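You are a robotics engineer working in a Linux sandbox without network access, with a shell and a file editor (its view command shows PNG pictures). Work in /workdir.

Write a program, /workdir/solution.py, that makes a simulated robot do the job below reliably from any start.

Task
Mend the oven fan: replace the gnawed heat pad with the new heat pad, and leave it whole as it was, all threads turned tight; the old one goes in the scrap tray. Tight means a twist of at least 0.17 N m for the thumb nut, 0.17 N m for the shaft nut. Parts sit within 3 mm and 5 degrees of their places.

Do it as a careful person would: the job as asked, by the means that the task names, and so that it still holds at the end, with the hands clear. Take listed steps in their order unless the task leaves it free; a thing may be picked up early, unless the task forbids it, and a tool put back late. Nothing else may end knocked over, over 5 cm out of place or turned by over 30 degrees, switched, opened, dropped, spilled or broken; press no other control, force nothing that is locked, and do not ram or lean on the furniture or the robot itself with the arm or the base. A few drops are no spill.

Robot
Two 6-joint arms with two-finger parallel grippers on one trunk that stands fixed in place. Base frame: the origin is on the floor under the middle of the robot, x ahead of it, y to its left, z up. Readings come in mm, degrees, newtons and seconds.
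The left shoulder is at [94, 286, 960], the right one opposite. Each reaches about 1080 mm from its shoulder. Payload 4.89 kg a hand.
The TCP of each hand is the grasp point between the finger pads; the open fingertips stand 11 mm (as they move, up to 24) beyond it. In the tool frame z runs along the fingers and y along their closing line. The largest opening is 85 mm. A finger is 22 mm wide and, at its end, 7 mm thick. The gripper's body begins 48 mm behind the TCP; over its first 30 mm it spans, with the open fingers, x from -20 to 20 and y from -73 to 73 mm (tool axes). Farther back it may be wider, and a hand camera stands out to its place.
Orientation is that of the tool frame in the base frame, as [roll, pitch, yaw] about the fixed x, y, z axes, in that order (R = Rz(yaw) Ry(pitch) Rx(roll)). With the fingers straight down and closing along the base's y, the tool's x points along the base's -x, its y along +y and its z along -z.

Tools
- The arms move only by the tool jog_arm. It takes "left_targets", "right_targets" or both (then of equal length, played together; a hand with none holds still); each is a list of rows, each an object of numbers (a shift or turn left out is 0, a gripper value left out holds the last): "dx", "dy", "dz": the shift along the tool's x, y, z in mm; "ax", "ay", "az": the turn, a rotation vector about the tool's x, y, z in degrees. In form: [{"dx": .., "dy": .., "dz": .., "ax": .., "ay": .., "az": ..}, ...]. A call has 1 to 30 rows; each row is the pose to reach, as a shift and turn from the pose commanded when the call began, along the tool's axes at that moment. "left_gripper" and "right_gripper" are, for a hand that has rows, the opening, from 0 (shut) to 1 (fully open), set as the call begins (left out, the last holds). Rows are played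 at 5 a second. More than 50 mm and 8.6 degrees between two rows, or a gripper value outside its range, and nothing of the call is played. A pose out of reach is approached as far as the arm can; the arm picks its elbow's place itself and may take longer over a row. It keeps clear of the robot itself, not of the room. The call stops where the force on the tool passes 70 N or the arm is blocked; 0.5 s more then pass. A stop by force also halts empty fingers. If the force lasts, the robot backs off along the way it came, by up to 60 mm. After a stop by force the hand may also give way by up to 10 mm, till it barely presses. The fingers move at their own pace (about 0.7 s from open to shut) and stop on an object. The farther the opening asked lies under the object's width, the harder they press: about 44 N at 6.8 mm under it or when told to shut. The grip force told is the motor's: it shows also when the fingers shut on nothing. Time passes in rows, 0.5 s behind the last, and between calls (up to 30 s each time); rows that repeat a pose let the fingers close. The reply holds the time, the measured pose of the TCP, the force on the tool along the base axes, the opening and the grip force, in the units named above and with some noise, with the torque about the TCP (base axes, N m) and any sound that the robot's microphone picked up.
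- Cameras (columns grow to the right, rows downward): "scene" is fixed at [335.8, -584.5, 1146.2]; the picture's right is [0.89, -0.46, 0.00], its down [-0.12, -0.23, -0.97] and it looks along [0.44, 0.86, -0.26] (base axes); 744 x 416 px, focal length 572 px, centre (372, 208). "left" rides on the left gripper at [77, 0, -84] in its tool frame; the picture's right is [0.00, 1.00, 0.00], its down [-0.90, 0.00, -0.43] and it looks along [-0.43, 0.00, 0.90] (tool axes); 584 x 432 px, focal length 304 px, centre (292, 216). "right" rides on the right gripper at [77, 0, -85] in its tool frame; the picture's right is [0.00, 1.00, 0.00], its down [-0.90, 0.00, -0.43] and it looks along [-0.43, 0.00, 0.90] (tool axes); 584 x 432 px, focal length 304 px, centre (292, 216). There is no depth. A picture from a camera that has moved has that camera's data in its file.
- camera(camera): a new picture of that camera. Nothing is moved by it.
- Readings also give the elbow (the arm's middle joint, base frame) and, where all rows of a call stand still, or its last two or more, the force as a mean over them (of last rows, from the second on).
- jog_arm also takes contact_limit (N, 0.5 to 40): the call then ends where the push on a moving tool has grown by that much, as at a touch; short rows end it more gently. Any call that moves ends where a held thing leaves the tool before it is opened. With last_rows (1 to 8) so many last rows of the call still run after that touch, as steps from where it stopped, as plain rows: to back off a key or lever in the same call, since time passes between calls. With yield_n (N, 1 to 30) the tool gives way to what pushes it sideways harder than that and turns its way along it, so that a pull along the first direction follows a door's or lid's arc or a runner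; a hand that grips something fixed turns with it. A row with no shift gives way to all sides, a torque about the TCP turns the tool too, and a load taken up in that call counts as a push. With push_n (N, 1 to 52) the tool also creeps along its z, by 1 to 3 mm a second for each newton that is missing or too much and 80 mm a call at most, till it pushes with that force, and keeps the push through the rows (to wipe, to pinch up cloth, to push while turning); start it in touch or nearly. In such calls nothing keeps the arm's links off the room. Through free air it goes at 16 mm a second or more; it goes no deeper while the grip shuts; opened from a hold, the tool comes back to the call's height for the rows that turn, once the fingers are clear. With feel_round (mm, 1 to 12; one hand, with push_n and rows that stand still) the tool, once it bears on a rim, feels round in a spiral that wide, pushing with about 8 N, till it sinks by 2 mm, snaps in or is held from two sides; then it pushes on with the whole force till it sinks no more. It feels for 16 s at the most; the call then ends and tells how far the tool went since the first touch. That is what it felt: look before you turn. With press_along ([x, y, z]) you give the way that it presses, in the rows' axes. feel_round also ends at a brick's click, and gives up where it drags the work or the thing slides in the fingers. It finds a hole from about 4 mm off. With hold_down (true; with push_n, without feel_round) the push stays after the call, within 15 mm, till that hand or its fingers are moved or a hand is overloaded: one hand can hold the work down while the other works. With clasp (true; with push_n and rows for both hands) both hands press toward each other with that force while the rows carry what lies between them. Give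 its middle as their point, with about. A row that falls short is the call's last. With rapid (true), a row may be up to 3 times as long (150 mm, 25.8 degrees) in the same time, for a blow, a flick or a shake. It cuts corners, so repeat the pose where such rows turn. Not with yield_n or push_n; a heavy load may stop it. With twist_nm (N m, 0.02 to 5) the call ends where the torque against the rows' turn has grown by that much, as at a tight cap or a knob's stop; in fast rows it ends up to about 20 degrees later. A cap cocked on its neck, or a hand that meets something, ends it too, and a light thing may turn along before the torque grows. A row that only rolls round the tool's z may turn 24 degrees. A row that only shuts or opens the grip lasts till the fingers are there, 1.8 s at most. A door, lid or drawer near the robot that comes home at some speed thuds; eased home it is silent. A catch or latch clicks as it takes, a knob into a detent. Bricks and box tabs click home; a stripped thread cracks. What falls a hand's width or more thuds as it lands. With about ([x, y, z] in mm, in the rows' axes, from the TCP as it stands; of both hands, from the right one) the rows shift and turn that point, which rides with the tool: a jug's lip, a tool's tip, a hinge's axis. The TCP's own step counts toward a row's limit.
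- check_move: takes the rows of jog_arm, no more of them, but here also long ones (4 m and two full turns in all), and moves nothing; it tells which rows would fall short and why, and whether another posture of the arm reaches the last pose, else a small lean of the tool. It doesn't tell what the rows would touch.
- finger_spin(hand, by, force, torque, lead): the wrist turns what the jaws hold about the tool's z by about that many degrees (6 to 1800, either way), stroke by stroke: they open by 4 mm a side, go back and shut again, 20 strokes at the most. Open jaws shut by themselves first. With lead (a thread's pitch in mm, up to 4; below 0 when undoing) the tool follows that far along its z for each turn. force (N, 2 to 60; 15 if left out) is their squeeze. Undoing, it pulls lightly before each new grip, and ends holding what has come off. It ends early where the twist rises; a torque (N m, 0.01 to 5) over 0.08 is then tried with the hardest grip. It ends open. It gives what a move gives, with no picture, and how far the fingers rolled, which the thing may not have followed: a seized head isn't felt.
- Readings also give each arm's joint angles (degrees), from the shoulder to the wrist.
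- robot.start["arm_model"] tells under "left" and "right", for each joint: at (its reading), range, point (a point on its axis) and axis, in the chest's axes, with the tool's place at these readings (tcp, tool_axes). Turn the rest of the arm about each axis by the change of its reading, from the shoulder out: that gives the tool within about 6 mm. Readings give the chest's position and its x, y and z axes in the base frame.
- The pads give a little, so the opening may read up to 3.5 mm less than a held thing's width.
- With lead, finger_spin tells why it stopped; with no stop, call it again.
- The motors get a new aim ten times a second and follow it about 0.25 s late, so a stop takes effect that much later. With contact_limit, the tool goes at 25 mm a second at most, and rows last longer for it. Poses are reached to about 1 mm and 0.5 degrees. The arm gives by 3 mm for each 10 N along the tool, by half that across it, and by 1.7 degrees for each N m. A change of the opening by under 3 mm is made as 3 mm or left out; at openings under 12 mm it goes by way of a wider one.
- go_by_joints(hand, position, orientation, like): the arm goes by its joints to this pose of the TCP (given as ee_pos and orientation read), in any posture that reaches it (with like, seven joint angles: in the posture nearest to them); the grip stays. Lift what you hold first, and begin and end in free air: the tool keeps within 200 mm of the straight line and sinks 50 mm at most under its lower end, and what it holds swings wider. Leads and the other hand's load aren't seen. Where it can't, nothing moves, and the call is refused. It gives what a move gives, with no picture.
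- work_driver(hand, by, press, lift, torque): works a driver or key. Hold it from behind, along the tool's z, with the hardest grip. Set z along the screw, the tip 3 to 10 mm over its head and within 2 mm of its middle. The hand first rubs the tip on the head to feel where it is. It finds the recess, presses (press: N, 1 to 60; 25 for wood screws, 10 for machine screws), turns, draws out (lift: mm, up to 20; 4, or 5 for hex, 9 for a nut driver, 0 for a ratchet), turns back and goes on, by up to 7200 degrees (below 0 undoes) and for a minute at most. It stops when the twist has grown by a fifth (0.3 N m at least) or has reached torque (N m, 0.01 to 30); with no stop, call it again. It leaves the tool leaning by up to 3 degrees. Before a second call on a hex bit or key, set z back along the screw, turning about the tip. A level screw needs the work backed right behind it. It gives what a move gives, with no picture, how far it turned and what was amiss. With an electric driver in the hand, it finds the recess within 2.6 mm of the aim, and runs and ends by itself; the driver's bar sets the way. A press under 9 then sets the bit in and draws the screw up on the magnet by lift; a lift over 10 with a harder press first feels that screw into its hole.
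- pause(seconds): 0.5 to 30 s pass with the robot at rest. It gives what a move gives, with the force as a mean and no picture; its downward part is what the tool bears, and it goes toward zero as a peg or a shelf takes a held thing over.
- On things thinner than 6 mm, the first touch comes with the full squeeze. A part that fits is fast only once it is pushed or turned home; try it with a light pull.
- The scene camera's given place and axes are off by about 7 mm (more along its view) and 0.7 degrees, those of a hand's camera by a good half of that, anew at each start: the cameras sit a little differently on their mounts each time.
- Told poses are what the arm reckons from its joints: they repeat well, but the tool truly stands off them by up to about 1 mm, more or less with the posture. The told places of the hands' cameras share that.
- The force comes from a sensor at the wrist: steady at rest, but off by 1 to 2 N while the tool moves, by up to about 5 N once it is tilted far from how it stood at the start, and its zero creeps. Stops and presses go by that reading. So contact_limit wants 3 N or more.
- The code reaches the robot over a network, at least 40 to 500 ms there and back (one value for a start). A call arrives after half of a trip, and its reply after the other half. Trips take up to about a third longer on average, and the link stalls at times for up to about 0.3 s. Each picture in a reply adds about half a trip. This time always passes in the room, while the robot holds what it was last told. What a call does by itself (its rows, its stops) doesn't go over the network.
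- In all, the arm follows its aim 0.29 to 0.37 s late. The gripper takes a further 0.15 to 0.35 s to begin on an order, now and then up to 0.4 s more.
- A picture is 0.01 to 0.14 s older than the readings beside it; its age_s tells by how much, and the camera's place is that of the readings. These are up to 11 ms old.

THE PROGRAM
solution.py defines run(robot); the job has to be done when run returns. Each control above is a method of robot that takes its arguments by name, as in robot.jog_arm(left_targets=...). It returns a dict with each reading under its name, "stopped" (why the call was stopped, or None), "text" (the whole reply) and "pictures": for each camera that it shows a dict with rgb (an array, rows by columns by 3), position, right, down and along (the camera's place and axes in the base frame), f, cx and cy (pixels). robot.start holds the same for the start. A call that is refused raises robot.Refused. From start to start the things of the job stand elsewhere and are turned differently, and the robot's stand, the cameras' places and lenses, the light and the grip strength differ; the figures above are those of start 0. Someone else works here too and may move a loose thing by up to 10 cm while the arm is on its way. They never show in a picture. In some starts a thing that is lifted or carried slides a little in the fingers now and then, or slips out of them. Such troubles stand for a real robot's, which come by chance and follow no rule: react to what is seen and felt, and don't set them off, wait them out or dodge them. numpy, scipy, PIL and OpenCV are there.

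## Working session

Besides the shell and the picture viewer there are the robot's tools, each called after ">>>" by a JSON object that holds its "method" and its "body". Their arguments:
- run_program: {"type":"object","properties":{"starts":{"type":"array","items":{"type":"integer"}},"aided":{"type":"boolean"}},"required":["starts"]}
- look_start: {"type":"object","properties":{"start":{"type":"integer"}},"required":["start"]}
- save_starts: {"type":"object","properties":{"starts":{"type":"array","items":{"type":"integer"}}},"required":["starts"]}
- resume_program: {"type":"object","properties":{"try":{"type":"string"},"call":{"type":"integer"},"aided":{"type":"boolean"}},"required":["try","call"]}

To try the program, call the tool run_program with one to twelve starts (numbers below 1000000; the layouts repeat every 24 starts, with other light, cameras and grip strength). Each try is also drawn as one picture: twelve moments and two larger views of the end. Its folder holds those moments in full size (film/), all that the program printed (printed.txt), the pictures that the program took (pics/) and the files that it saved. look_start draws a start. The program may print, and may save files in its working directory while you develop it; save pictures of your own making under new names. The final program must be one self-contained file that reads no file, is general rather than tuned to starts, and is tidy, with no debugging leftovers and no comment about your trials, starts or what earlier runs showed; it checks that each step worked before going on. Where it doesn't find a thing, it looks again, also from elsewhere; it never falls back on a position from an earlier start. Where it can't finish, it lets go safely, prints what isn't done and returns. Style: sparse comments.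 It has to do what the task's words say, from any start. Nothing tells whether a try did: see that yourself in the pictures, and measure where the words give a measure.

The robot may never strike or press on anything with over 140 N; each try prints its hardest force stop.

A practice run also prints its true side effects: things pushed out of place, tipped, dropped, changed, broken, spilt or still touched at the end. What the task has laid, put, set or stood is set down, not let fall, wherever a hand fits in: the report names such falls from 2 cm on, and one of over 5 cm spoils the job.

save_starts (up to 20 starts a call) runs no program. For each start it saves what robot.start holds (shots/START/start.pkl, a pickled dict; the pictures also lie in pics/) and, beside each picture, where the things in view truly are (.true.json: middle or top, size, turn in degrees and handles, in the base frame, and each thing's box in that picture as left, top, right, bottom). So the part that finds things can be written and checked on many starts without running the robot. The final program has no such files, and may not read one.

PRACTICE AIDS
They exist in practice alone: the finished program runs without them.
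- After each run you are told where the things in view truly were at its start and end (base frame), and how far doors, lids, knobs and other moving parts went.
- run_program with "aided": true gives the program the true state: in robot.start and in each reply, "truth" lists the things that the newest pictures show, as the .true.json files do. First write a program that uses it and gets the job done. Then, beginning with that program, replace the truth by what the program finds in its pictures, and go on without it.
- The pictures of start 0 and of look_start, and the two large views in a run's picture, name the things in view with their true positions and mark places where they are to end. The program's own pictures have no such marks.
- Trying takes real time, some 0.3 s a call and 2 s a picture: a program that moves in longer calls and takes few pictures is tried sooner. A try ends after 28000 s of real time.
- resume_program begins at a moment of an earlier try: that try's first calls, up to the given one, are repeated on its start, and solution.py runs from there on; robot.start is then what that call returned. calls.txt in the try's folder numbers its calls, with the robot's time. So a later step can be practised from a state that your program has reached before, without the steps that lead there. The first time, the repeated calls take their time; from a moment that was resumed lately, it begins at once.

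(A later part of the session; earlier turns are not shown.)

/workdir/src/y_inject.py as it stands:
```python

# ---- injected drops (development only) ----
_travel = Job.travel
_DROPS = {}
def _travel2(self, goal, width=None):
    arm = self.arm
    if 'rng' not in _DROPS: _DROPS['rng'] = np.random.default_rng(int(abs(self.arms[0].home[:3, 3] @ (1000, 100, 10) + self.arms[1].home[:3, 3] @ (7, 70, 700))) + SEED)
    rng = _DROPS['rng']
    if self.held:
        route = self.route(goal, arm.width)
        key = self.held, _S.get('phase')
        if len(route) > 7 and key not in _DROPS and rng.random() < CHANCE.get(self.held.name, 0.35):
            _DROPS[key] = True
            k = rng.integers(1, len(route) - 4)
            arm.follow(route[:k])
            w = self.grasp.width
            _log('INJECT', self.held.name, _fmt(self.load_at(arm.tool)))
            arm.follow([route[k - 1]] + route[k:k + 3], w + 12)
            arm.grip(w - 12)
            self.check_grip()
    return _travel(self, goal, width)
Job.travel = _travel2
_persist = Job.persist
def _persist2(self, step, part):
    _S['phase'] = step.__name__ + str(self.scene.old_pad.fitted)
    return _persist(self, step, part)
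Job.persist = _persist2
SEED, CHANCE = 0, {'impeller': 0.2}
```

```bash
cd /workdir && ls && wc -l src/*.py && cat build.sh && cat base9.txt | tail -30
```

```text
__pycache__
a.txt
b.txt
base.py
base9.txt
build.sh
cal0.py
col.py
dv.py
ev.py
exp1.py
exp2.py
imp38.npy
inl0.png
inl3.png
inl6.png
inl9.png
lg.sh
m.png
m2.png
m2.py
meas.py
mont.py
pics
runs
sheet.py
sheet_left0.png
sheet_left1.png
sheet_right0.png
sheet_right1.png
sheet_scene0.png
sheet_scene1.png
shots
sm.py
solution.py
src
src_bak_ctx5
src_v1
start0
sub.py
t1.py
t10.py
t11.py
t12.py
t13.py
t14.py
t15.py
t16.py
t17.py
t18.py
t19.py
t2.py
t20.py
t21.py
t22.py
t23.py
t3.py
t4.py
t5.py
t6.py
t7.py
t8.py
t9.py
  222 src/a_geometry.py
  193 src/b_parts.py
  311 src/c_vision.py
  156 src/d_arm.py
  187 src/d_scene.py
  676 src/e_job.py
   25 src/x_drag.py
   23 src/x_flip.py
   28 src/y_inject.py
  101 src/z_dev.py
 1922 total
#!/bin/bash
cd /workdir; cat src/[a-e]_*.py > solution.py
if [ "$1" != final ]; then cat src/z_dev.py >> solution.py; fi
if [ "$1" == inject ]; then cat src/y_inject.py >> solution.py; fi
python -m py_compile solution.py && wc -l solution.py
020_start15 22 impeller True [819. 247. 859.] tilt 5 yaw 52  | err 1.2 T [818.0, 247.0, 859.0] t5 y-83.0 8.0s (0.93, 5, 0) (0.93, 5, 0) (0.93, 5, 0) (0.93, 5, 0) (0.93, 5, 0)
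020_start15 82 new pad True [727. 141. 746.] tilt 0 yaw 90  | err 1.0 T [726.0, 141.0, 746.0] t0 y90.0 4.5s (1.06, 0, 0) (1.06, 0, 0) (1.06, 0, 0) (1.06, 0, 0) (1.01, 1, 0)
020_start16 13 shaft nut True [873. 276. 749.] tilt 180 yaw -14 3.2s (1.05, 180, 0) (1.05, 180, 0) (1.0, 178, 0) (1.0, 178, 0) (0.79, 0, 402)
020_start16 22 impeller False  7.0s (0.05, 0, 0) (0.05, 0, 0)
020_start16 28 thumb nut True [859. 222. 747.] tilt 0 yaw 4 4.4s (1.19, 0, 0) (1.16, 1, 1) (1.07, 7, 2) (1.03, 6, 1) (0.85, 34, 5)
020_start17 14 shaft nut True [894. 262. 749.] tilt 0 yaw 9  | err 0.8 T [893.0, 262.0, 749.0] t0 y79.0 5.5s (1.05, 0, 0) (1.05, 0, 0) (1.04, 0, 1) (1.01, 3, 0) (1.01, 3, 0)
020_start17 23 impeller True [819. 346. 859.] tilt 0 yaw 90  | err 0.7 T [818.0, 346.0, 859.0] t0 y-90.0 7.4s (1.03, 0, 0) (0.98, 0, 0) (0.98, 0, 0) (0.98, 0, 0) (0.98, 0, 0)
020_start18 13 shaft nut True [931. 345. 752.] tilt 88 yaw -135  | err 1.4 T [931.0, 346.0, 753.0] t90 y134.0 3.1s (0.97, 88, 0) (0.97, 88, 0) (0.97, 88, 0) (0.97, 88, 0) (0.94, 90, 2)
020_start18 22 impeller True [759. 320. 750.] tilt 0 yaw 141  | err 0.9 T [759.0, 321.0, 749.0] t0 y-129.0 7.6s (1.1, 0, 0) (1.09, 0, 0) (1.09, 0, 0) (1.05, 0, 0) (1.05, 0, 0)
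020_start18 28 thumb nut True [843. 388. 747.] tilt 0 yaw 24  | err 0.4 T [843.0, 388.0, 747.0] t0 y-3.0 4.0s (1.12, 0, 0) (1.12, 0, 0) (1.09, 1, 1) (1.03, 6, 2) (0.87, 19, 4)
020_start18 34 thumb nut True [746. 194. 753.] tilt 90 yaw -155  | err 1.2 T [746.0, 195.0, 752.0] t90 y116.0 3.2s (0.82, 90, 2) (0.82, 90, 0) (0.82, 90, 0) (0.81, 90, 2) (0.77, 91, 18)
020_start18 43 clamp plate True [963. 393. 749.] tilt 0 yaw -69  | err 0.9 T [963.0, 394.0, 748.0] t0 y-69.0 5.0s (0.92, 0, 0) (0.92, 0, 0) (0.92, 0, 0) (0.92, 0, 0) (0.87, 0, 1)
020_start18 52 gnawed pad True [933. -11. 751.] tilt 0 yaw 91  | err 1.2 T [933.0, -10.0, 750.0] t0 y-89.0 4.6s (0.91, 0, 0) (0.91, 0, 0) (0.91, 0, 0) (0.91, 0, 0) (0.87, 1, 1)
020_start18 61 new pad True [798. 141. 747.] tilt 0 yaw 79  | err 1.5 T [798.0, 142.0, 746.0] t0 y-102.0 5.5s (1.14, 0, 0) (1.14, 0, 0) (1.14, 0, 0) (1.14, 0, 0) (1.11, 0, 1)
020_start19 13 shaft nut True [845. 454. 749.] tilt 0 yaw -0  | err 1.3 T [845.0, 455.0, 749.0] t0 y59.0 3.4s (1.09, 0, 0) (1.06, 2, 1) (1.06, 2, 1) (1.05, 2, 1) (1.05, 2, 1)
020_start19 22 impeller True [918. 519. 749.] tilt 0 yaw 133  | err 0.9 T [918.0, 520.0, 749.0] t0 y-92.0 7.1s (1.17, 0, 0) (1.17, 0, 0) (1.13, 0, 1) (1.13, 0, 1) (1.13, 0, 1)
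020_start19 28 thumb nut True [811. 351. 747.] tilt 180 yaw 16  | err 1.2 T [810.0, 352.0, 747.0] t180 y-24.0 3.4s (1.09, 180, 0) (1.04, 177, 0) (0.85, 0, 14) (0.85, 0, 14) (0.85, 0, 14)
020_start19 34 thumb nut True [918. 293. 838.] tilt 0 yaw 12  | err 2.1 T [918.0, 295.0, 839.0] t0 y36.0 3.2s (1.1, 2, 0) (0.77, 44, 7) (0.75, 69, 10) (0.73, 70, 10) (0.73, 38, 6)
020_start19 43 clamp plate True [919. 345. 826.] tilt 172 yaw 92  | err 14.0 T [919.0, 348.0, 840.0] t8 y-87.0 5.8s (0.83, 172, 0) (0.8, 8, 5) (0.71, 0, 11) (0.68, 7, 11) (0.66, 177, 5)
020_start19 64 new pad True [861. 266. 776.] tilt 26 yaw -78  | err 1.3 T [861.0, 267.0, 776.0] t26 y-78.0 5.1s (1.17, 26, 0) (1.17, 26, 0) (1.17, 26, 0) (1.17, 26, 0) (1.17, 26, 0)
020_start3 14 shaft nut True [ 906. -362.  748.] tilt 0 yaw -8  | err 1.6 T [907.0, -362.0, 749.0] t0 y9.0 3.7s (1.05, 0, 0) (0.05, 0, 399) (0.05, 0, 287) (0.05, 0, 280) (0.05, 0, 276)
020_start3 23 impeller True [ 893. -122.  858.] tilt 0 yaw 50  | err 1.3 T [894.0, -121.0, 859.0] t0 y-129.0 5.9s (1.04, 0, 0) (0.99, 0, 0) (0.99, 0, 0) (0.99, 0, 0) (0.99, 0, 0)
020_start3 50 new pad True [ 770. -161.  746.] tilt 0 yaw 49  | err 1.4 T [771.0, -162.0, 746.0] t0 y50.0 4.1s (1.24, 0, 0) (1.24, 0, 0) (1.24, 0, 0) (1.2, 0, 0) (1.2, 0, 0)
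020_start8 13 shaft nut True [818. 297. 883.] tilt 0 yaw 89  | err 0.5 T [818.0, 297.0, 883.0] t0 y82.0 5.0s (0.97, 0, 0) (0.92, 1, 0) (0.92, 1, 0) (0.92, 0, 0) (0.92, 0, 0)
020_start8 22 impeller True [818. 296. 859.] tilt 0 yaw 96 7.2s (1.04, 0, 0) (1.0, 1, 0) (1.0, 1, 0) (1.0, 1, 0) (1.0, 1, 0)
020_start8 49 new pad True [750.  98. 746.] tilt 0 yaw 92 5.1s (1.1, 0, 0) (1.1, 0, 0) (1.1, 0, 0) (1.1, 0, 0) (1.05, 0, 0)

real	4m2.437s
user	4m4.519s
sys	0m1.044s
```

```bash
cd /workdir && cat src/a_geometry.py src/b_parts.py
```

```text
"""Replace the heat pad of the oven fan. Lengths are in mm, angles in degrees."""
from contextlib import suppress
from dataclasses import dataclass, replace
from functools import cache, cached_property, partial
from itertools import combinations, product

import cv2
import numpy as np
from numpy.linalg import inv as inverse, norm
from scipy.ndimage import map_coordinates
from scipy.spatial.transform import Rotation

UP = np.array([0.0, 0.0, 1.0])


class Unfinished(Exception):
    pass


class Blocked(Unfinished):
    pass


class Slipped(Exception):
    pass


# Geometry

def frame(x=0.0, y=0.0, z=0.0, yaw=0.0, pitch=0.0, roll=0.0):
    pose = np.eye(4)
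    pose[:3, :3] = Rotation.from_euler('xyz', [roll, pitch, yaw], degrees=True).as_matrix()
    pose[:3, 3] = x, y, z
    return pose


def twist(step):
    """The pose of a shift followed by a rotation vector."""
    pose = np.eye(4)
    pose[:3] = np.c_[Rotation.from_rotvec(step[3:], degrees=True).as_matrix(), step[:3]]
    return pose


def step_between(start, end):
    pose = inverse(start) @ end
    return np.r_[pose[:3, 3], Rotation.from_matrix(pose[:3, :3]).as_rotvec(degrees=True)]


def turn_between(a, b):
    """The shortest rotation vector that takes one direction to another."""
    axis = np.cross(a, b)
    return np.degrees(np.arctan2(norm(axis), a @ b)) * axis / max(norm(axis), 1e-12)


def pointing_down(x=0.0, y=0.0, z=0.0, yaw=0.0, lean=0.0):
    return frame(x, y, z, yaw, 180 - lean)


def apply(pose, points):
    return points @ pose[:3, :3].T + pose[:3, 3]


def shifted(pose, by):
    pose = pose.copy()
    pose[:3, 3] += by
    return pose


def raised(pose, by):
    return shifted(pose, by * UP)


def backed(tool, by):
    return shifted(tool, -by * tool[:3, 2])


def turned(pose, turn, pivot):
    return twist(np.r_[pivot, turn]) @ shifted(pose, -pivot)


def yaw_of(pose):
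    return np.degrees(np.arctan2(-pose[0, 1], pose[1, 1]))


def tilt_of(pose):
    return np.degrees(np.arccos(np.clip(pose[2, 2], -1, 1)))


def lean_of(tool):
    return 180 - tilt_of(tool)


def apart(a, b):
    return norm(a[:2, 3] - b[:2, 3])


def wrap(angle, period=360):
    return (angle + period / 2) % period - period / 2


def ridge(heights):
    """The indices at which a string stretched over the heights bends."""
    corners = [0]
    while corners[-1] < len(heights) - 1:
        rises = heights[corners[-1] + 1:] - heights[corners[-1]]
        slopes = rises / np.arange(1, len(rises) + 1)
        corners.append(corners[-1] + 1 + np.flatnonzero(slopes > slopes.max() - 0.2)[-1])
    return corners


def likeness(pose, others):
    return sum(np.exp(-norm(step_between(pose, other) / 18)) for other in others)


def cheapest(options, extra_cost, limit):
    """The best of the (cost, option) pairs once an extra cost is added, or None if all pass the limit."""
    best = None
    for cost, option in sorted(options, key=lambda pair: pair[0]):
        if cost >= limit:
            break
        cost += extra_cost(option)
        if cost < limit:
            best, limit = option, cost
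    return best


def circle(radius, x=0.0):
    angles = np.linspace(0, 2 * np.pi, int(np.clip(3.5 * radius, 16, 96)), endpoint=False)
    return np.c_[x + radius * np.cos(angles), radius * np.sin(angles)]


def rectangle(length, width, x=0.0, y=0.0, yaw=0.0):
    corners = np.array([[1, 1], [-1, 1], [-1, -1], [1, -1]]) * [length / 2, width / 2] + [x, y]
    return corners @ frame(yaw=yaw)[:2, :2].T


def at_height(outline, z):
    return np.c_[outline, np.full(len(outline), float(z))]


def sides(outline, z):
    return list(zip(at_height(outline, z), at_height(np.roll(outline, -1, 0), z)))


def sample(lines):
    """Points and tangents along the lines."""
    samples = [np.zeros((0, 6))]
    for start, end in lines:
        length = norm(end - start)
        if length > 1.0:
            count = max(1, round(length / 3.5))
            points = start + np.outer((np.arange(count) + 0.5) / count, end - start)
            samples.append(np.c_[points, np.tile((end - start) / length, (count, 1))])
    return np.vstack(samples)


class Shape:
    """Convex prisms (outline, low, high), the main one first, and flat marks (outline, height) such as holes."""

    def __init__(self, prisms, marks=()):
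        self.prisms, self.marks = list(prisms), list(marks)
        self.planes, self.hulls, lines = [], [], []
        for outline, low, high in self.prisms:
            runs = np.roll(outline, -1, 0) - outline
            normals = np.c_[runs[:, 1], -runs[:, 0]] / norm(runs, axis=1)[:, None]
            walls = np.c_[at_height(normals, 0), -(normals * outline).sum(1)]
            self.planes.append(np.vstack([walls, [0, 0, 1, -high], [0, 0, -1, low]]))
            self.hulls.append(np.vstack([at_height(outline, low), at_height(outline, high)]))
            lines += sides(outline, low) + sides(outline, high)
            if len(outline) == 4:
                lines += zip(at_height(outline, low), at_height(outline, high))
        self.samples = sample(lines + [side for mark in self.marks for side in sides(*mark)])
        self.corners = np.vstack(self.hulls)
        outline, low, high = self.prisms[0]
        self.middle = (low + high) / 2 * UP
        rim = sample(sides(outline, low) + sides(outline, high))[:, :3]
        self.rim = rim[np.linspace(0, len(rim), 48, endpoint=False).astype(int)] - self.middle

    def under(self, other, x=0.0, z=0.0):
        """This shape with another one standing on it."""
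        return Shape(self.prisms + [(o + [x, 0], a + z, b + z) for o, a, b in other.prisms],
                     self.marks + [(o + [x, 0], a + z) for o, a in other.marks])

    def hides(self, points, eye):
        hidden = np.zeros(len(points), bool)
        for planes in self.planes:
            height = points @ planes[:, :3].T + planes[:, 3] + 0.25
            rate = (eye - points) @ planes[:, :3].T + 1e-9
            enter = np.where(rate < 0, -height / rate, 0).max(1)
            leave = np.where(rate > 0, -height / rate, 1).min(1)
            hidden |= enter < leave
        return hidden

    def edges(self, eye):
        """Points and tangents of the edges that show from the eye."""
        flanks = []
        for (outline, low, high), planes in zip(self.prisms, self.planes):
            if len(outline) > 4:
                facing = planes[:-2, :3] @ eye + planes[:-2, 3] > 0
                rim = outline[facing != np.roll(facing, 1)]
                flanks += zip(at_height(rim, low), at_height(rim, high))
        samples = np.vstack([self.samples, sample(flanks)])
        samples = samples[~self.hides(samples[:, :3], eye)]
        return samples[:, :3], samples[:, 3:]

    def distance(self, points):
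        return np.min([(points @ p[:, :3].T + p[:, 3]).max(1) for p in self.planes], axis=0)

    def lowest(self, pose):
        return apply(pose, self.corners)[:, 2].min()

    def standing(self, pose, floor):
        return raised(pose, floor - self.lowest(pose))

    def flipped(self, pose):
        return pose @ frame(*2 * self.middle, pitch=180)

    def settled(self, pose, floor):
        """The pose laid on the floor with the nearest of its sides."""
        axis = abs(pose[2, :3]).argmax()
        turn = turn_between(pose[:3, axis] * np.sign(pose[2, axis]), UP)
        return self.standing(turned(pose, turn, apply(pose, self.middle)), floor)


# The hand

FULL_OPENING = 85.0
MAX_LEAN = 76.0


def fingertip(width):
    """How far the fingertips stand beyond the TCP."""
    return np.sqrt(57.15 ** 2 - (width / 2 - 5.3) ** 2) - 32.6


def finger_hulls(width):
    inner, tip = width / 2, fingertip(width)
    pads = [(11, inner + y, tip + z) for y in (0, 8) for z in (0, -38)]
    backs = [(9, inner + 7, tip - 3), (9, inner + 13, tip - 6), (13, inner + 7, tip - 42), (13, inner + 20, tip - 42)]
    links = [(19, inner + 1, tip - 42), (14, inner + 20, tip - 38), (14, inner + 36, tip - 54),
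             (20, 0, -72), (20, 73, -70)]
    return [np.array([(sx * x, sy * y, z) for x, y, z in corners for sx in (-1, 1)])
            for corners in (pads, backs, links) for sy in (-1, 1)]


@cache
def hand_balls(width):
    """The fingers, the body, the camera and the wrist as balls (x, y, z, radius) in the tool's frame."""
    points = np.vstack([np.linspace(a, b, 5) for hull in finger_hulls(width) for a, b in combinations(hull, 2)])
    points = points[np.unique((points / (7, 7, 11)).round(), axis=0, return_index=True)[1]]
    points = np.vstack([points, *finger_hulls(width)])
    return np.vstack([dots(points),
                      [(x, y, -54, 6) for x in (-14, 14) for y in np.linspace(-67, 67, 11)],
                      [(x, y, -78, 14) for x in (50, 70, 90) for y in (-16, 0, 16)],
                      np.c_[at_height(circle(34)[::8], -92), np.full(12, 14)],
                      [(0, 0, -135, 52), (0, 0, -185, 55), (0, 0, -242, 62)]])


def dots(points):
    return np.c_[points, np.zeros(len(points))]


def placed(pose, balls):
    return np.c_[apply(pose, balls[:, :3]), balls[:, 3]]


def underside(balls):
    return (balls[:, 2] - balls[:, 3]).min()


def attitude(shape, tool, width):
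    """How a shape can be stood at height 0 by a tool at this pose in its frame: as upright as the hand allows."""
    hand, turn = placed(tool, hand_balls(round(width))), turn_between(tool[:3, 2], -UP)
    for share in np.linspace(0, 1, int(norm(turn) / 4) + 2):
        pose = shape.standing(twist(np.r_[0, 0, 0, share * turn]), 0)
        if lean_of(pose @ tool) < MAX_LEAN and underside(placed(pose, hand)) > 1.2:
            return pose
    return None


@dataclass
class Grasp:
    tool: np.ndarray                # in the part's frame
    width: float
    opening: float
    lined_up: np.ndarray = None     # the same, once a part pinched askew has swung into line


# The parts, each with its origin in the middle of its underside

STUD = 52.0
STUD_TOP, SHAFT_TOP = 99.0, 140.0
PITCH, THREAD = 1.0, 6.0


def bores(middle, outer, z):
    return [(circle(outer, -STUD), z), (circle(middle), z), (circle(outer, STUD), z)]


PAD = Shape([(rectangle(135.8, 53.9), 0, 12.8)], bores(6.9, 4.45, 12.8))
PLATE = Shape([(rectangle(147.6, 55.8), 0, 2.8)] + [(rectangle(55.6, 1.8, y=y), 2.8, 15.8) for y in (-27, 27)],
              bores(6.55, 4.25, 2.8) + bores(6.55, 4.25, 0))
THUMB_NUT = Shape([(circle(12.3), 4.3, 13.5), (circle(7), 0, 4.3)], [(circle(3.6), 13.6), (circle(3.6), 0)])
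IMPELLER = Shape([(circle(63.6), 0, 1.2), (circle(13.3), 1.2, 18)]
                 + [(rectangle(25, 1, x=50.6, yaw=a), 1.2, 14.6) for a in range(0, 360, 45)],
                 [(circle(3.6), 18)])
SHAFT_NUT = Shape([(circle(12.7), 0.5, 17.2)])
TRAY = Shape([(rectangle(178, 118), 0, 25)])
TRAY_WALLS = Shape([(rectangle(178, 118), 0, 3)] + [(rectangle(178, 4, y=y), 0, 25) for y in (-57, 57)]
                   + [(rectangle(4, 118, x=x), 0, 25) for x in (-87, 87)])
ROTOR = IMPELLER.under(SHAFT_NUT, z=18)
CLAMP = PLATE.under(THUMB_NUT, -STUD, 3).under(THUMB_NUT, STUD, 3)
COIL = Shape([(rectangle(34, 32, y=45), 0, 58)])
BRACKET = Shape([(rectangle(162, 44), 65, 69.5), (rectangle(58, 60), 0, 46), (rectangle(30, 30), 46, 65),
                 (circle(3.5), 69.5, SHAFT_TOP), *COIL.prisms]
                + [prism for side in (-1, 1) for prism in ((circle(3, side * STUD), 69.5, STUD_TOP),
                                                           (rectangle(6, 44, x=side * 78), 0, 65),
                                                           (rectangle(18, 22, x=side * 89), 0, 8))])

# Bounds on log(G/R), log(G/B) and log brightness, all taken relative to the bench top.
COLOURS = {
    'bench': ((-0.055, -0.07, -1.3), (0.1, 0.12, 0.3)),
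    'white': ((-0.22, -0.3, 0.1), (0.05, 0.03, 2)),
    'light': ((-0.2, -0.25, -0.45), (-0.06, 0.04, 2)),
    'grey': ((-0.2, -0.25, -1.1), (-0.06, 0.0, 0.4)),
    'black': ((-0.25, -0.2, -3), (-0.06, 0.08, -0.42)),
    'brass': ((-0.55, 0.36, -1.5), (-0.15, 1.2, 2)),
    'brown': ((-0.5, 0.03, -1.6), (-0.17, 0.38, 0.1)),
    'red': ((-1.5, -0.2, -2), (-0.55, 0.2, 0.3)),
}
METALS = ('light', 'grey', 'brass')

# How far a fit may shift a shape along, and turn it about, three level axes.
ROUND = (30, 30, 0, 0, 0, 0)
FLAT = (30, 30, 0, 0, 0, 30)
LEVEL = (30, 30, 30, 0, 0, 30)
FREE = (30, 30, 30, 30, 30, 30)


@dataclass(eq=False)
class Part:
    name: str
    shape: Shape
    colour: str
    period: float           # its symmetry about the upright; 0 if it is round
    width: float = 0.0      # where it is gripped
    grip: float = 0.0       # height of the fingertips over its underside
    offset: float = 0.0     # its seat along the bracket,
    level: float = 0.0      # and over the bench
    pose: np.ndarray = None
    fitted: bool = True
    felt: tuple = (0, 0)    # how far its pin is felt to stand from where it is seen

    @property
    def is_nut(self):
        return self.period == 0

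    @property
    def is_slab(self):
        return self.period == 180

    @property
    def slack(self):
        return ROUND if self.is_nut else FLAT

    @property
    def guide(self):
        """Height of the pin that it goes over."""
        return STUD_TOP if self.offset else SHAFT_TOP

    @property
    def room(self):
        """Discs (x, radius) that it needs on the bench, fingers included."""
        return {0: [(0, 40)], 45: [(0, 78)], 180: [(-48, 48), (0, 58), (48, 48)]}[self.period]

    def pinches(self):
        """Where the fingertips can close on it, as (cost, tool pose without their length, width)."""
        offsets = {PAD: (0, -22, 22, -44, 44), PLATE: (0, -20, 20), IMPELLER: (0,)}.get(self.shape, (0, -4, 4))
        leans = range(-30, 31, 15) if self.shape is IMPELLER else range(-165, 166, 15)
        _, low, high = self.shape.prisms[0]
        flank = np.linspace(low * UP, high * UP, 30)
        for x, lean, higher, depth in product(offsets, leans, (0, 4, -4), (5, 1.5)):
            pinch = pointing_down(x, 0, self.grip + 5 + higher, lean=lean) @ frame(z=depth)
            cost = 8 * any((x, lean, higher, depth - 5)) + abs(x) / 10 + abs(higher) / 3 + (5 - depth) / 2
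            across, _, along = apply(inverse(pinch), flank).T
            covered = (high - low) * np.mean((abs(across) < 10) & (along < -1))
            if not self.is_nut or covered > 2.5:
                yield cost + 4 * self.is_nut * max(0, 5 - covered), pinch, self.width
        if self.is_slab:
            thickness = self.shape.corners[:, 2].max()
            for x, lean, roll in product(offsets, (0, -20, 20, -40, 40), (-90, 90)):
                edge = frame(x, 0, thickness / 2, roll=roll) @ frame(z=6 - self.width / 2, pitch=lean)
                yield 8 + abs(x) / 10 + abs(lean) / 10, edge @ frame(z=8), thickness

    @cached_property
    def grasps(self):
        """(Cost, grasp) pairs. Those from which it can't be stood upright cost more."""
        grasps = []
        for cost, pinch, width in self.pinches():
            tool = backed(pinch, fingertip(width))
            stood = attitude(self.shape, tool, width)
            if stood is not None and apply(inverse(tool), self.shape.corners)[:, 2].min() > -32:
                cost += 0.6 * tilt_of(stood) + lean_of(stood @ tool) / 10
                for yaw in np.arange(0, 360, self.period or 15) + 22.5 * (self.shape is IMPELLER):
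                    grasps += [(cost + extra, Grasp(frame(yaw=yaw) @ tool, width, width + play))
                               for extra, play in ((0, 20 if self.is_slab else 15), (4, 9))]
        return grasps + (list(rim_grasps()) if self.shape is IMPELLER else [])


def rim_grasps():
    """Grasps for an overturned impeller: one finger slants in under its rim, between two blades."""
    for yaw, skew, side in product(np.arange(22.5, 360, 45), (0, 18, 36), (0, 180)):
        rim = frame(yaw=yaw) @ frame(63.6, 0, 0.6, pitch=-90)
        tip = frame(0, 0, 13 - fingertip(1), 90 + side)
        yield 40 + skew / 3, Grasp(rim @ frame(pitch=skew) @ frame(x=-skew / 4) @ tip, 1, 22, rim @ tip)
```

```bash
cd /workdir && cat src/c_vision.py
```

```text
# Vision

CELL = 2.5
PLAN_CORNER, PLAN_SIZE = np.array([350.0, -800.0]), (380, 640)


def to_cells(points):
    return (np.asarray(points)[..., :2] - PLAN_CORNER) / CELL


def read(image, pixels):
    return cv2.remap(image, pixels.astype(np.float32), None, cv2.INTER_LINEAR)


def on_plan(plan, points):
    return read(plan, to_cells(points)[None])[0]


def depth_in(plan):
    """The distance to the border of the marked cells; negative outside them."""
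    inside, outside = (cv2.distanceTransform(cells.astype(np.uint8), cv2.DIST_L2, 5) for cells in (plan, ~plan))
    return (inside - outside) * CELL


def tidied(plan, speck, hole):
    plan = cv2.morphologyEx(plan.astype(np.uint8), cv2.MORPH_OPEN, np.ones((speck, speck)))
    return cv2.morphologyEx(plan, cv2.MORPH_CLOSE, np.ones((hole, hole))) > 0


def fill(image, points, value, border):
    outline = cv2.convexHull(points.round().astype(np.int32))
    cv2.fillConvexPoly(image, outline, value)
    cv2.polylines(image, [outline], True, value, max(1, round(2 * border)))


def polygon(outline, margin=0.0):
    """A square kernel that holds the outline, grown by a margin."""
    half = int((np.hypot(*outline.T).max() + 14) / CELL)
    kernel = np.zeros((2 * half + 1, 2 * half + 1), np.uint8)
    cv2.fillConvexPoly(kernel, np.round(outline / CELL + half).astype(np.int32), 1)
    return (cv2.distanceTransform(1 - kernel, cv2.DIST_L2, 3) * CELL <= margin).astype(np.float32)


def mean_over(plan, kernel):
    return cv2.filter2D(plan, -1, kernel / kernel.sum(), borderType=cv2.BORDER_CONSTANT)


def peaks(score, least, count=4):
    """The best places on a plan, as (cell, position)."""
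    rows, columns = np.nonzero((score >= cv2.dilate(score, np.ones((13, 13)))) & (score > least))
    best = np.argsort(-score[rows, columns])[:count]
    return [((r, c), PLAN_CORNER + CELL * np.array([c, r])) for r, c in zip(rows[best], columns[best])]


class View:
    """A picture from a hand camera. The mount corrects the camera's told pose."""

    def __init__(self, picture, tool, width, mount):
        self.told = np.eye(4)
        self.told[:3] = np.array([picture[key] for key in ('right', 'down', 'along', 'position')]).T
        self.focal = picture['f']
        self.centre = np.array([picture['cx'], picture['cy']]) - 0.5
        self.tool, self.width = tool, width
        self.image = cv2.GaussianBlur(picture['rgb'].astype(np.float32), (0, 0), 0.7)
        self.screens, self.masks = [], {}
        self.set_mount(mount)

    def set_mount(self, mount):
        self.camera = self.told @ mount
        self.clear = self.beside(finger_hulls(self.width), self.tool)

    def beside(self, hulls, pose):
        mask = np.ones(self.image.shape[:2], np.float32)
        for hull in hulls:
            fill(mask, self.project(apply(pose, hull)), 0, 2)
        return mask

    def cover(self, shape, pose):
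        self.clear *= self.beside(shape.hulls, pose)

    def project(self, points):
        local = apply(inverse(self.camera), points)
        return local[..., :2] / np.maximum(local[..., 2:], 5.0) * self.focal + self.centre

    def shows(self, points):
        """Which points lie in the picture, behind neither the fingers nor a screen."""
        shown = read(self.clear, self.project(points)[None])[0] > 0.99
        for shape, pose in self.screens:
            local = inverse(pose)
            shown &= ~shape.hides(apply(local, points), apply(local, self.camera[:3, 3]))
        return shown

    @cached_property
    def faint(self):
        """The slope of an edge that counts half, given this picture's contrast and sharpness."""
        slopes = np.sqrt(np.square(np.gradient(self.image, axis=(0, 1))).sum(0).mean(2))
        return np.clip(0.16 * np.percentile(slopes, 99), 2.8, 5.5)

    @cached_property
    def tones(self):
        logs = np.log(cv2.GaussianBlur(self.image, (0, 0), 1.0) + 4)
        tones = np.dstack([logs[..., 1] - logs[..., 0], logs[..., 1] - logs[..., 2], logs.mean(2)])
        lit = tones[self.image[..., 1] > min(45, np.median(self.image[..., 1]))]
        greenest = lit[lit[:, 0] > np.percentile(lit[:, 0], 92) - 0.04]
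        return tones - np.median(greenest, 0)

    def coloured(self, colour, any_light=False):
        if (colour, any_light) not in self.masks:
            low, high = np.array(COLOURS[colour]) + any_light * np.array([(0, 0, -0.45), (0, 0.04, 0)])
            mask = ((self.tones > low) & (self.tones < high)).all(2).astype(np.float32)
            if any_light and colour in METALS:
                glare = (self.tones[..., 2] > 0.2) & (self.tones[..., 0] < -0.03) | (self.image[..., 1] > 240)
                mask = np.maximum(mask, glare * cv2.dilate(mask, np.ones((15, 15))))
            self.masks[colour, any_light] = mask
        return self.masks[colour, any_light]

    def shade(self, part):
        """Dark green may be shaded bench, or a steep metal face that mirrors the bench."""
        return self.coloured('bench') * (self.tones[..., 2] < -0.28) * (part.colour in ('light', 'grey'))

    def cells_to_pixels(self, z):
        lens = np.array([[self.focal, 0, self.centre[0]], [0, self.focal, self.centre[1]], [0, 0, 1]])
        cells = np.array([[CELL, 0, PLAN_CORNER[0]], [0, CELL, PLAN_CORNER[1]], [0, 0, z], [0, 0, 1]])
        return lens @ inverse(self.camera)[:3] @ cells

    def plan(self, image, z):
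        """An image laid out on the level plane at height z; zero where that isn't seen."""
        return cv2.warpPerspective(image * self.clear, self.cells_to_pixels(z), PLAN_SIZE,
                                   flags=cv2.INTER_LINEAR | cv2.WARP_INVERSE_MAP)

    def spot(self, part, floor):
        """Likely poses of a part that stands alone at the height of the floor."""
        outline, low, high = part.shape.prisms[0]
        own = self.coloured(part.colour)
        ground = np.maximum(self.coloured('bench'), self.coloured('red'))
        inside, around = (self.plan(image, floor + (low + 2 * high) / 3) for image in (2 * own - 1, ground - 2 * own))
        yaws = np.arange(0, 180, 6) if part.is_slab else [0]
        scores = []
        for yaw in yaws:
            lying = outline @ frame(yaw=yaw)[:2, :2].T
            scores.append(2 * mean_over(inside, polygon(lying))
                          + mean_over(around, polygon(lying, 13) - polygon(lying, 5)))
        scores = np.array(scores)
        return [frame(*at, floor, yaws[scores[:, row, column].argmax()])
                for (row, column), at in peaks(scores.max(0), 1.1)]

    def evidence(self, part, inland, floor):
        """How much each pixel speaks for the part. Its colour counts less on known things and off the bench."""
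        unscreened = np.prod([self.beside(shape.hulls, pose) for shape, pose in self.screens], axis=0)
        on_bench = cv2.warpPerspective(np.float32(inland > -20), self.cells_to_pixels(floor), self.clear.shape[::-1])
        bench = self.coloured('bench')
        own = cv2.morphologyEx(self.coloured(part.colour, True) * (1 - bench), cv2.MORPH_CLOSE, np.ones((5, 5)))
        score = own * (0.5 + unscreened * (0.85 * on_bench - 0.35)) - (1 - own) * (0.5 * unscreened + bench)
        return cv2.GaussianBlur(score * self.clear * (1 - self.shade(part)), (0, 0), 1.2)

    def match_colour(self, part, pose):
        """Per visible point in the part: whether the picture has the part's colour there."""
        points = apply(pose, np.vstack([part.shape.rim * scale for scale in (0.85, 0.65, 0.45)]) + part.shape.middle)
        own = np.maximum(self.coloured(part.colour, True), self.shade(part) / 2)
        return read(own, self.project(points)[None])[0][self.shows(points)]

    def match_edges(self, shape, pose, blur):
        """Per visible edge point: its offset to a picture edge, a weight, and the offset's derivatives."""
        points, tangents = shape.edges(apply(inverse(pose), self.camera[:3, 3]))
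        pixels = self.project(apply(pose, points))
        along = self.project(apply(pose, points + tangents)) - pixels
        points = apply(pose, points)
        keep = self.shows(points) & (norm(along, axis=1) > 0.1) & (abs(pixels - self.centre) < self.centre - 4).all(1)
        if not keep.any():
            return np.zeros(0), np.zeros(0), np.zeros((0, 12))
        points, pixels, along = points[keep], pixels[keep], along[keep]
        along /= norm(along, axis=1)[:, None]
        across = np.c_[-along[:, 1], along[:, 0]]
        reach = np.ceil(2.5 * blur + 2)
        steps = np.arange(-reach, reach + 0.1, 0.5)
        lines = pixels[:, None] + steps[None, :, None] * across[:, None]
        profile = sum(read(self.image, lines + k * along[:, None]) for k in (-1, 0, 1)) / 3
        slope = np.sqrt(((profile[:, 2:] - profile[:, :-2]) ** 2).mean(2))
        slope *= read(self.clear, lines[:, 1:-1]) > 0.99
        before, here, after = slope[:, :-2], slope[:, 1:-1], slope[:, 2:]
        offsets = steps[2:-2] + 0.25 * (before - after) / np.minimum(before - 2 * here + after, -1e-6)
        strength = np.where((here >= before) & (here > after), here ** 2 / (here ** 2 + self.faint ** 2), 0)
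        weights = strength * np.exp(-0.5 * (offsets / blur) ** 2)
        best = np.arange(len(points)), weights.argmax(1)
        local = apply(inverse(self.camera), points)
        push = np.c_[across, -(across * local[:, :2]).sum(1) / local[:, 2]] * self.focal / local[:, 2:]
        level = frame(*pose[:3, 3], yaw_of(pose))
        own = push @ self.camera[:3, :3].T @ level[:3, :3]
        rates = np.c_[own, np.radians(np.cross(apply(inverse(level), points), own)),
                      -push, -np.radians(np.cross(local, push))]
        return np.clip(offsets[best], -reach, reach), weights[best], rates


def fit(views, shape, pose, slack=FLAT, reach=6.0, calibrate=False):
    """Move the shape onto the pictures' edges, as far as the slack allows.

    Returns its pose, the share of its edges that were found, and the cameras' mount.
    """
    slack = np.r_[slack, np.array([3, 3, 3, 0.4, 0.4, 0.4]) * calibrate]
    free = slack > 0
    mount = inverse(views[0].told) @ views[0].camera
    moved = np.r_[np.zeros(6), step_between(np.eye(4), mount)]
    for blur in np.r_[np.geomspace(reach, 0.8, 9), 0.8, 0.8]:
        matches = [view.match_edges(shape, pose, blur) for view in views]
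        offsets, weights, rates = (np.concatenate(column) for column in zip(*matches))
        rates, stiffness = rates[:, free], (blur / slack[free]) ** 2
        step = np.zeros(12)
        step[free] = np.linalg.solve(rates.T * weights @ rates + np.diag(stiffness),
                                     rates.T @ (weights * offsets) - stiffness * moved[free])
        moved += step
        level = frame(*pose[:3, 3], yaw_of(pose))
        pose = level @ twist(step[:6]) @ inverse(level) @ pose
        if calibrate:
            mount = mount @ twist(step[6:])
            for view in views:
                view.set_mount(mount)
    return pose, weights.sum() / max(len(weights), 40), mount


def colour_share(views, part, pose):
    matches = np.concatenate([view.match_colour(part, pose) for view in views])
    return matches.sum() / max(len(matches), 20)


def best_of(views, shape, poses, blur=2.0):
    def support(pose):
        weights = np.concatenate([view.match_edges(shape, pose, blur)[1] for view in views])
        return weights.sum() / max(len(weights), 40)
    return max(poses, key=support)


def best_turn(views, shape, pose, period):
    return best_of(views, shape, [pose @ frame(yaw=yaw) for yaw in np.arange(-period / 2, period / 2, 3)])


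def spot_rotor(view):
    """The pose of the impeller under its black nut, at whatever height, and how well it fits."""
    light, black = view.coloured('light'), view.coloured('black')
    disc, nut = polygon(circle(60)), polygon(circle(9))
    guesses = []
    for z in range(700, 1001, 20):
        nuts = view.plan(black, z + 30)
        score = mean_over(view.plan(light, z), disc) * mean_over(nuts, nut) * (1 - mean_over(nuts, disc))
        score *= 0.25 + mean_over(view.plan(1 - light, z), polygon(circle(66), 12) - polygon(circle(66)))
        guesses += [(score[cell], frame(*at, z)) for cell, at in peaks(score, 0.08, 2)]
    found = []
    for _, pose in sorted(guesses, key=lambda guess: -guess[0])[:10]:
        pose = fit([view], ROTOR, pose, (30, 30, 30, 0, 0, 0), 8)[0]
        found.append(fit([view], ROTOR, best_turn([view], ROTOR, pose, 45), LEVEL, 4)[:2])
    return max(found, key=lambda result: result[1], default=(None, 0))


def hunt(views, part, centre, scene):
    """Poses near the centre, in any attitude, that cover much of the part's colour in all views."""
    images, random = [view.evidence(part, scene.inland, scene.bench) for view in views], np.random.default_rng(0)
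    body = np.vstack([0.93 * part.shape.rim, 0.55 * part.shape.rim[::2]])
    faces = 1 / np.ptp(body, axis=0)
    block = np.moveaxis(np.mgrid[-200:201:5, -200:201:5, 5:150:5], 0, -1) + (*centre[:2, 3], scene.bench)
    grid = block.reshape(-1, block.shape[2], 3)
    solid = scene.gaps(dots(grid.reshape(-1, 3)), part).reshape(block.shape[:3]) < -2

    def rating(middles, turns):
        points = middles[:, None] + body @ turns.transpose(0, 2, 1)
        score = -np.maximum(0, scene.bench - points[..., 2].min(1)) / 10
        score -= np.maximum(0, 20 - read(scene.inland, to_cells(points)).mean(1)) / 40
        score -= 2 * map_coordinates(solid, (points - grid[0, 0]).T / 5, order=0).mean(0)
        for view, image in zip(views, images):
            rays = middles - view.camera[:3, 3]
            area = abs(rays[:, None] @ turns)[:, 0] @ faces / norm(rays, axis=1) / norm(faces)
            score += area * read(image, view.project(points)).mean(1) / len(views)
        return score

    votes = np.mean([read(image, view.project(grid)) for view, image in zip(views, images)], axis=0)
    odds = np.maximum(votes * (read(scene.inland, to_cells(grid)) > 5), 0.01).ravel().astype(float) ** 5
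    middles = random.choice(grid.reshape(-1, 3), 800, p=odds / odds.sum())
    turns = Rotation.from_quat(random.normal(size=(800, 4))).as_matrix()
    scores = rating(middles, turns)
    for spread in np.geomspace(25, 1.5, 140):
        steps = random.normal(0, spread, (len(scores), 6)) * (random.random((len(scores), 6)) < 0.5)
        moves = middles + 0.5 * steps[:, :3], Rotation.from_rotvec(steps[:, 3:], degrees=True).as_matrix() @ turns
        tried = rating(*moves)
        better = tried > scores
        middles[better], turns[better], scores[better] = moves[0][better], moves[1][better], tried[better]
        keep = np.argsort(-scores)[:int(0.99 * len(scores))]
        middles, turns, scores = middles[keep], turns[keep], scores[keep]
    poses = [np.vstack([np.c_[turn, middle - turn @ part.shape.middle], [0, 0, 0, 1]])
             for middle, turn in zip(middles, turns)]
    return distinct(poses, part.shape, 7, 2 if part.is_nut else 6)


def distinct(poses, shape, margin, most=99):
    """The first poses whose outlines lie that far apart."""
    kept = []
    for pose in poses:
        outline = apply(pose, shape.rim + shape.middle)
        if all(norm(outline[:, None] - other, axis=2).min(1).mean() > margin for _, other in kept):
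            kept.append((pose, outline))
    return [pose for pose, _ in kept[:most]]


def hollowness(views, pose):
    """How much darker than its surround the middle of a nut's underside looks."""
    contrasts = [0.0]
    for view in views:
        eye = apply(inverse(pose), view.camera[:3, 3])
        rings = [apply(pose, at_height(circle(radius), 0.5)) for radius in (1.5, 7.5)]
        if eye[2] < -0.25 * norm(eye) and view.shows(np.vstack(rings)).all():
            middle, surround = (np.median(read(view.image, view.project(ring)[None])) for ring in rings)
            contrasts.append(1 - (middle + 1) / (surround + 1))
    return max(contrasts)
```

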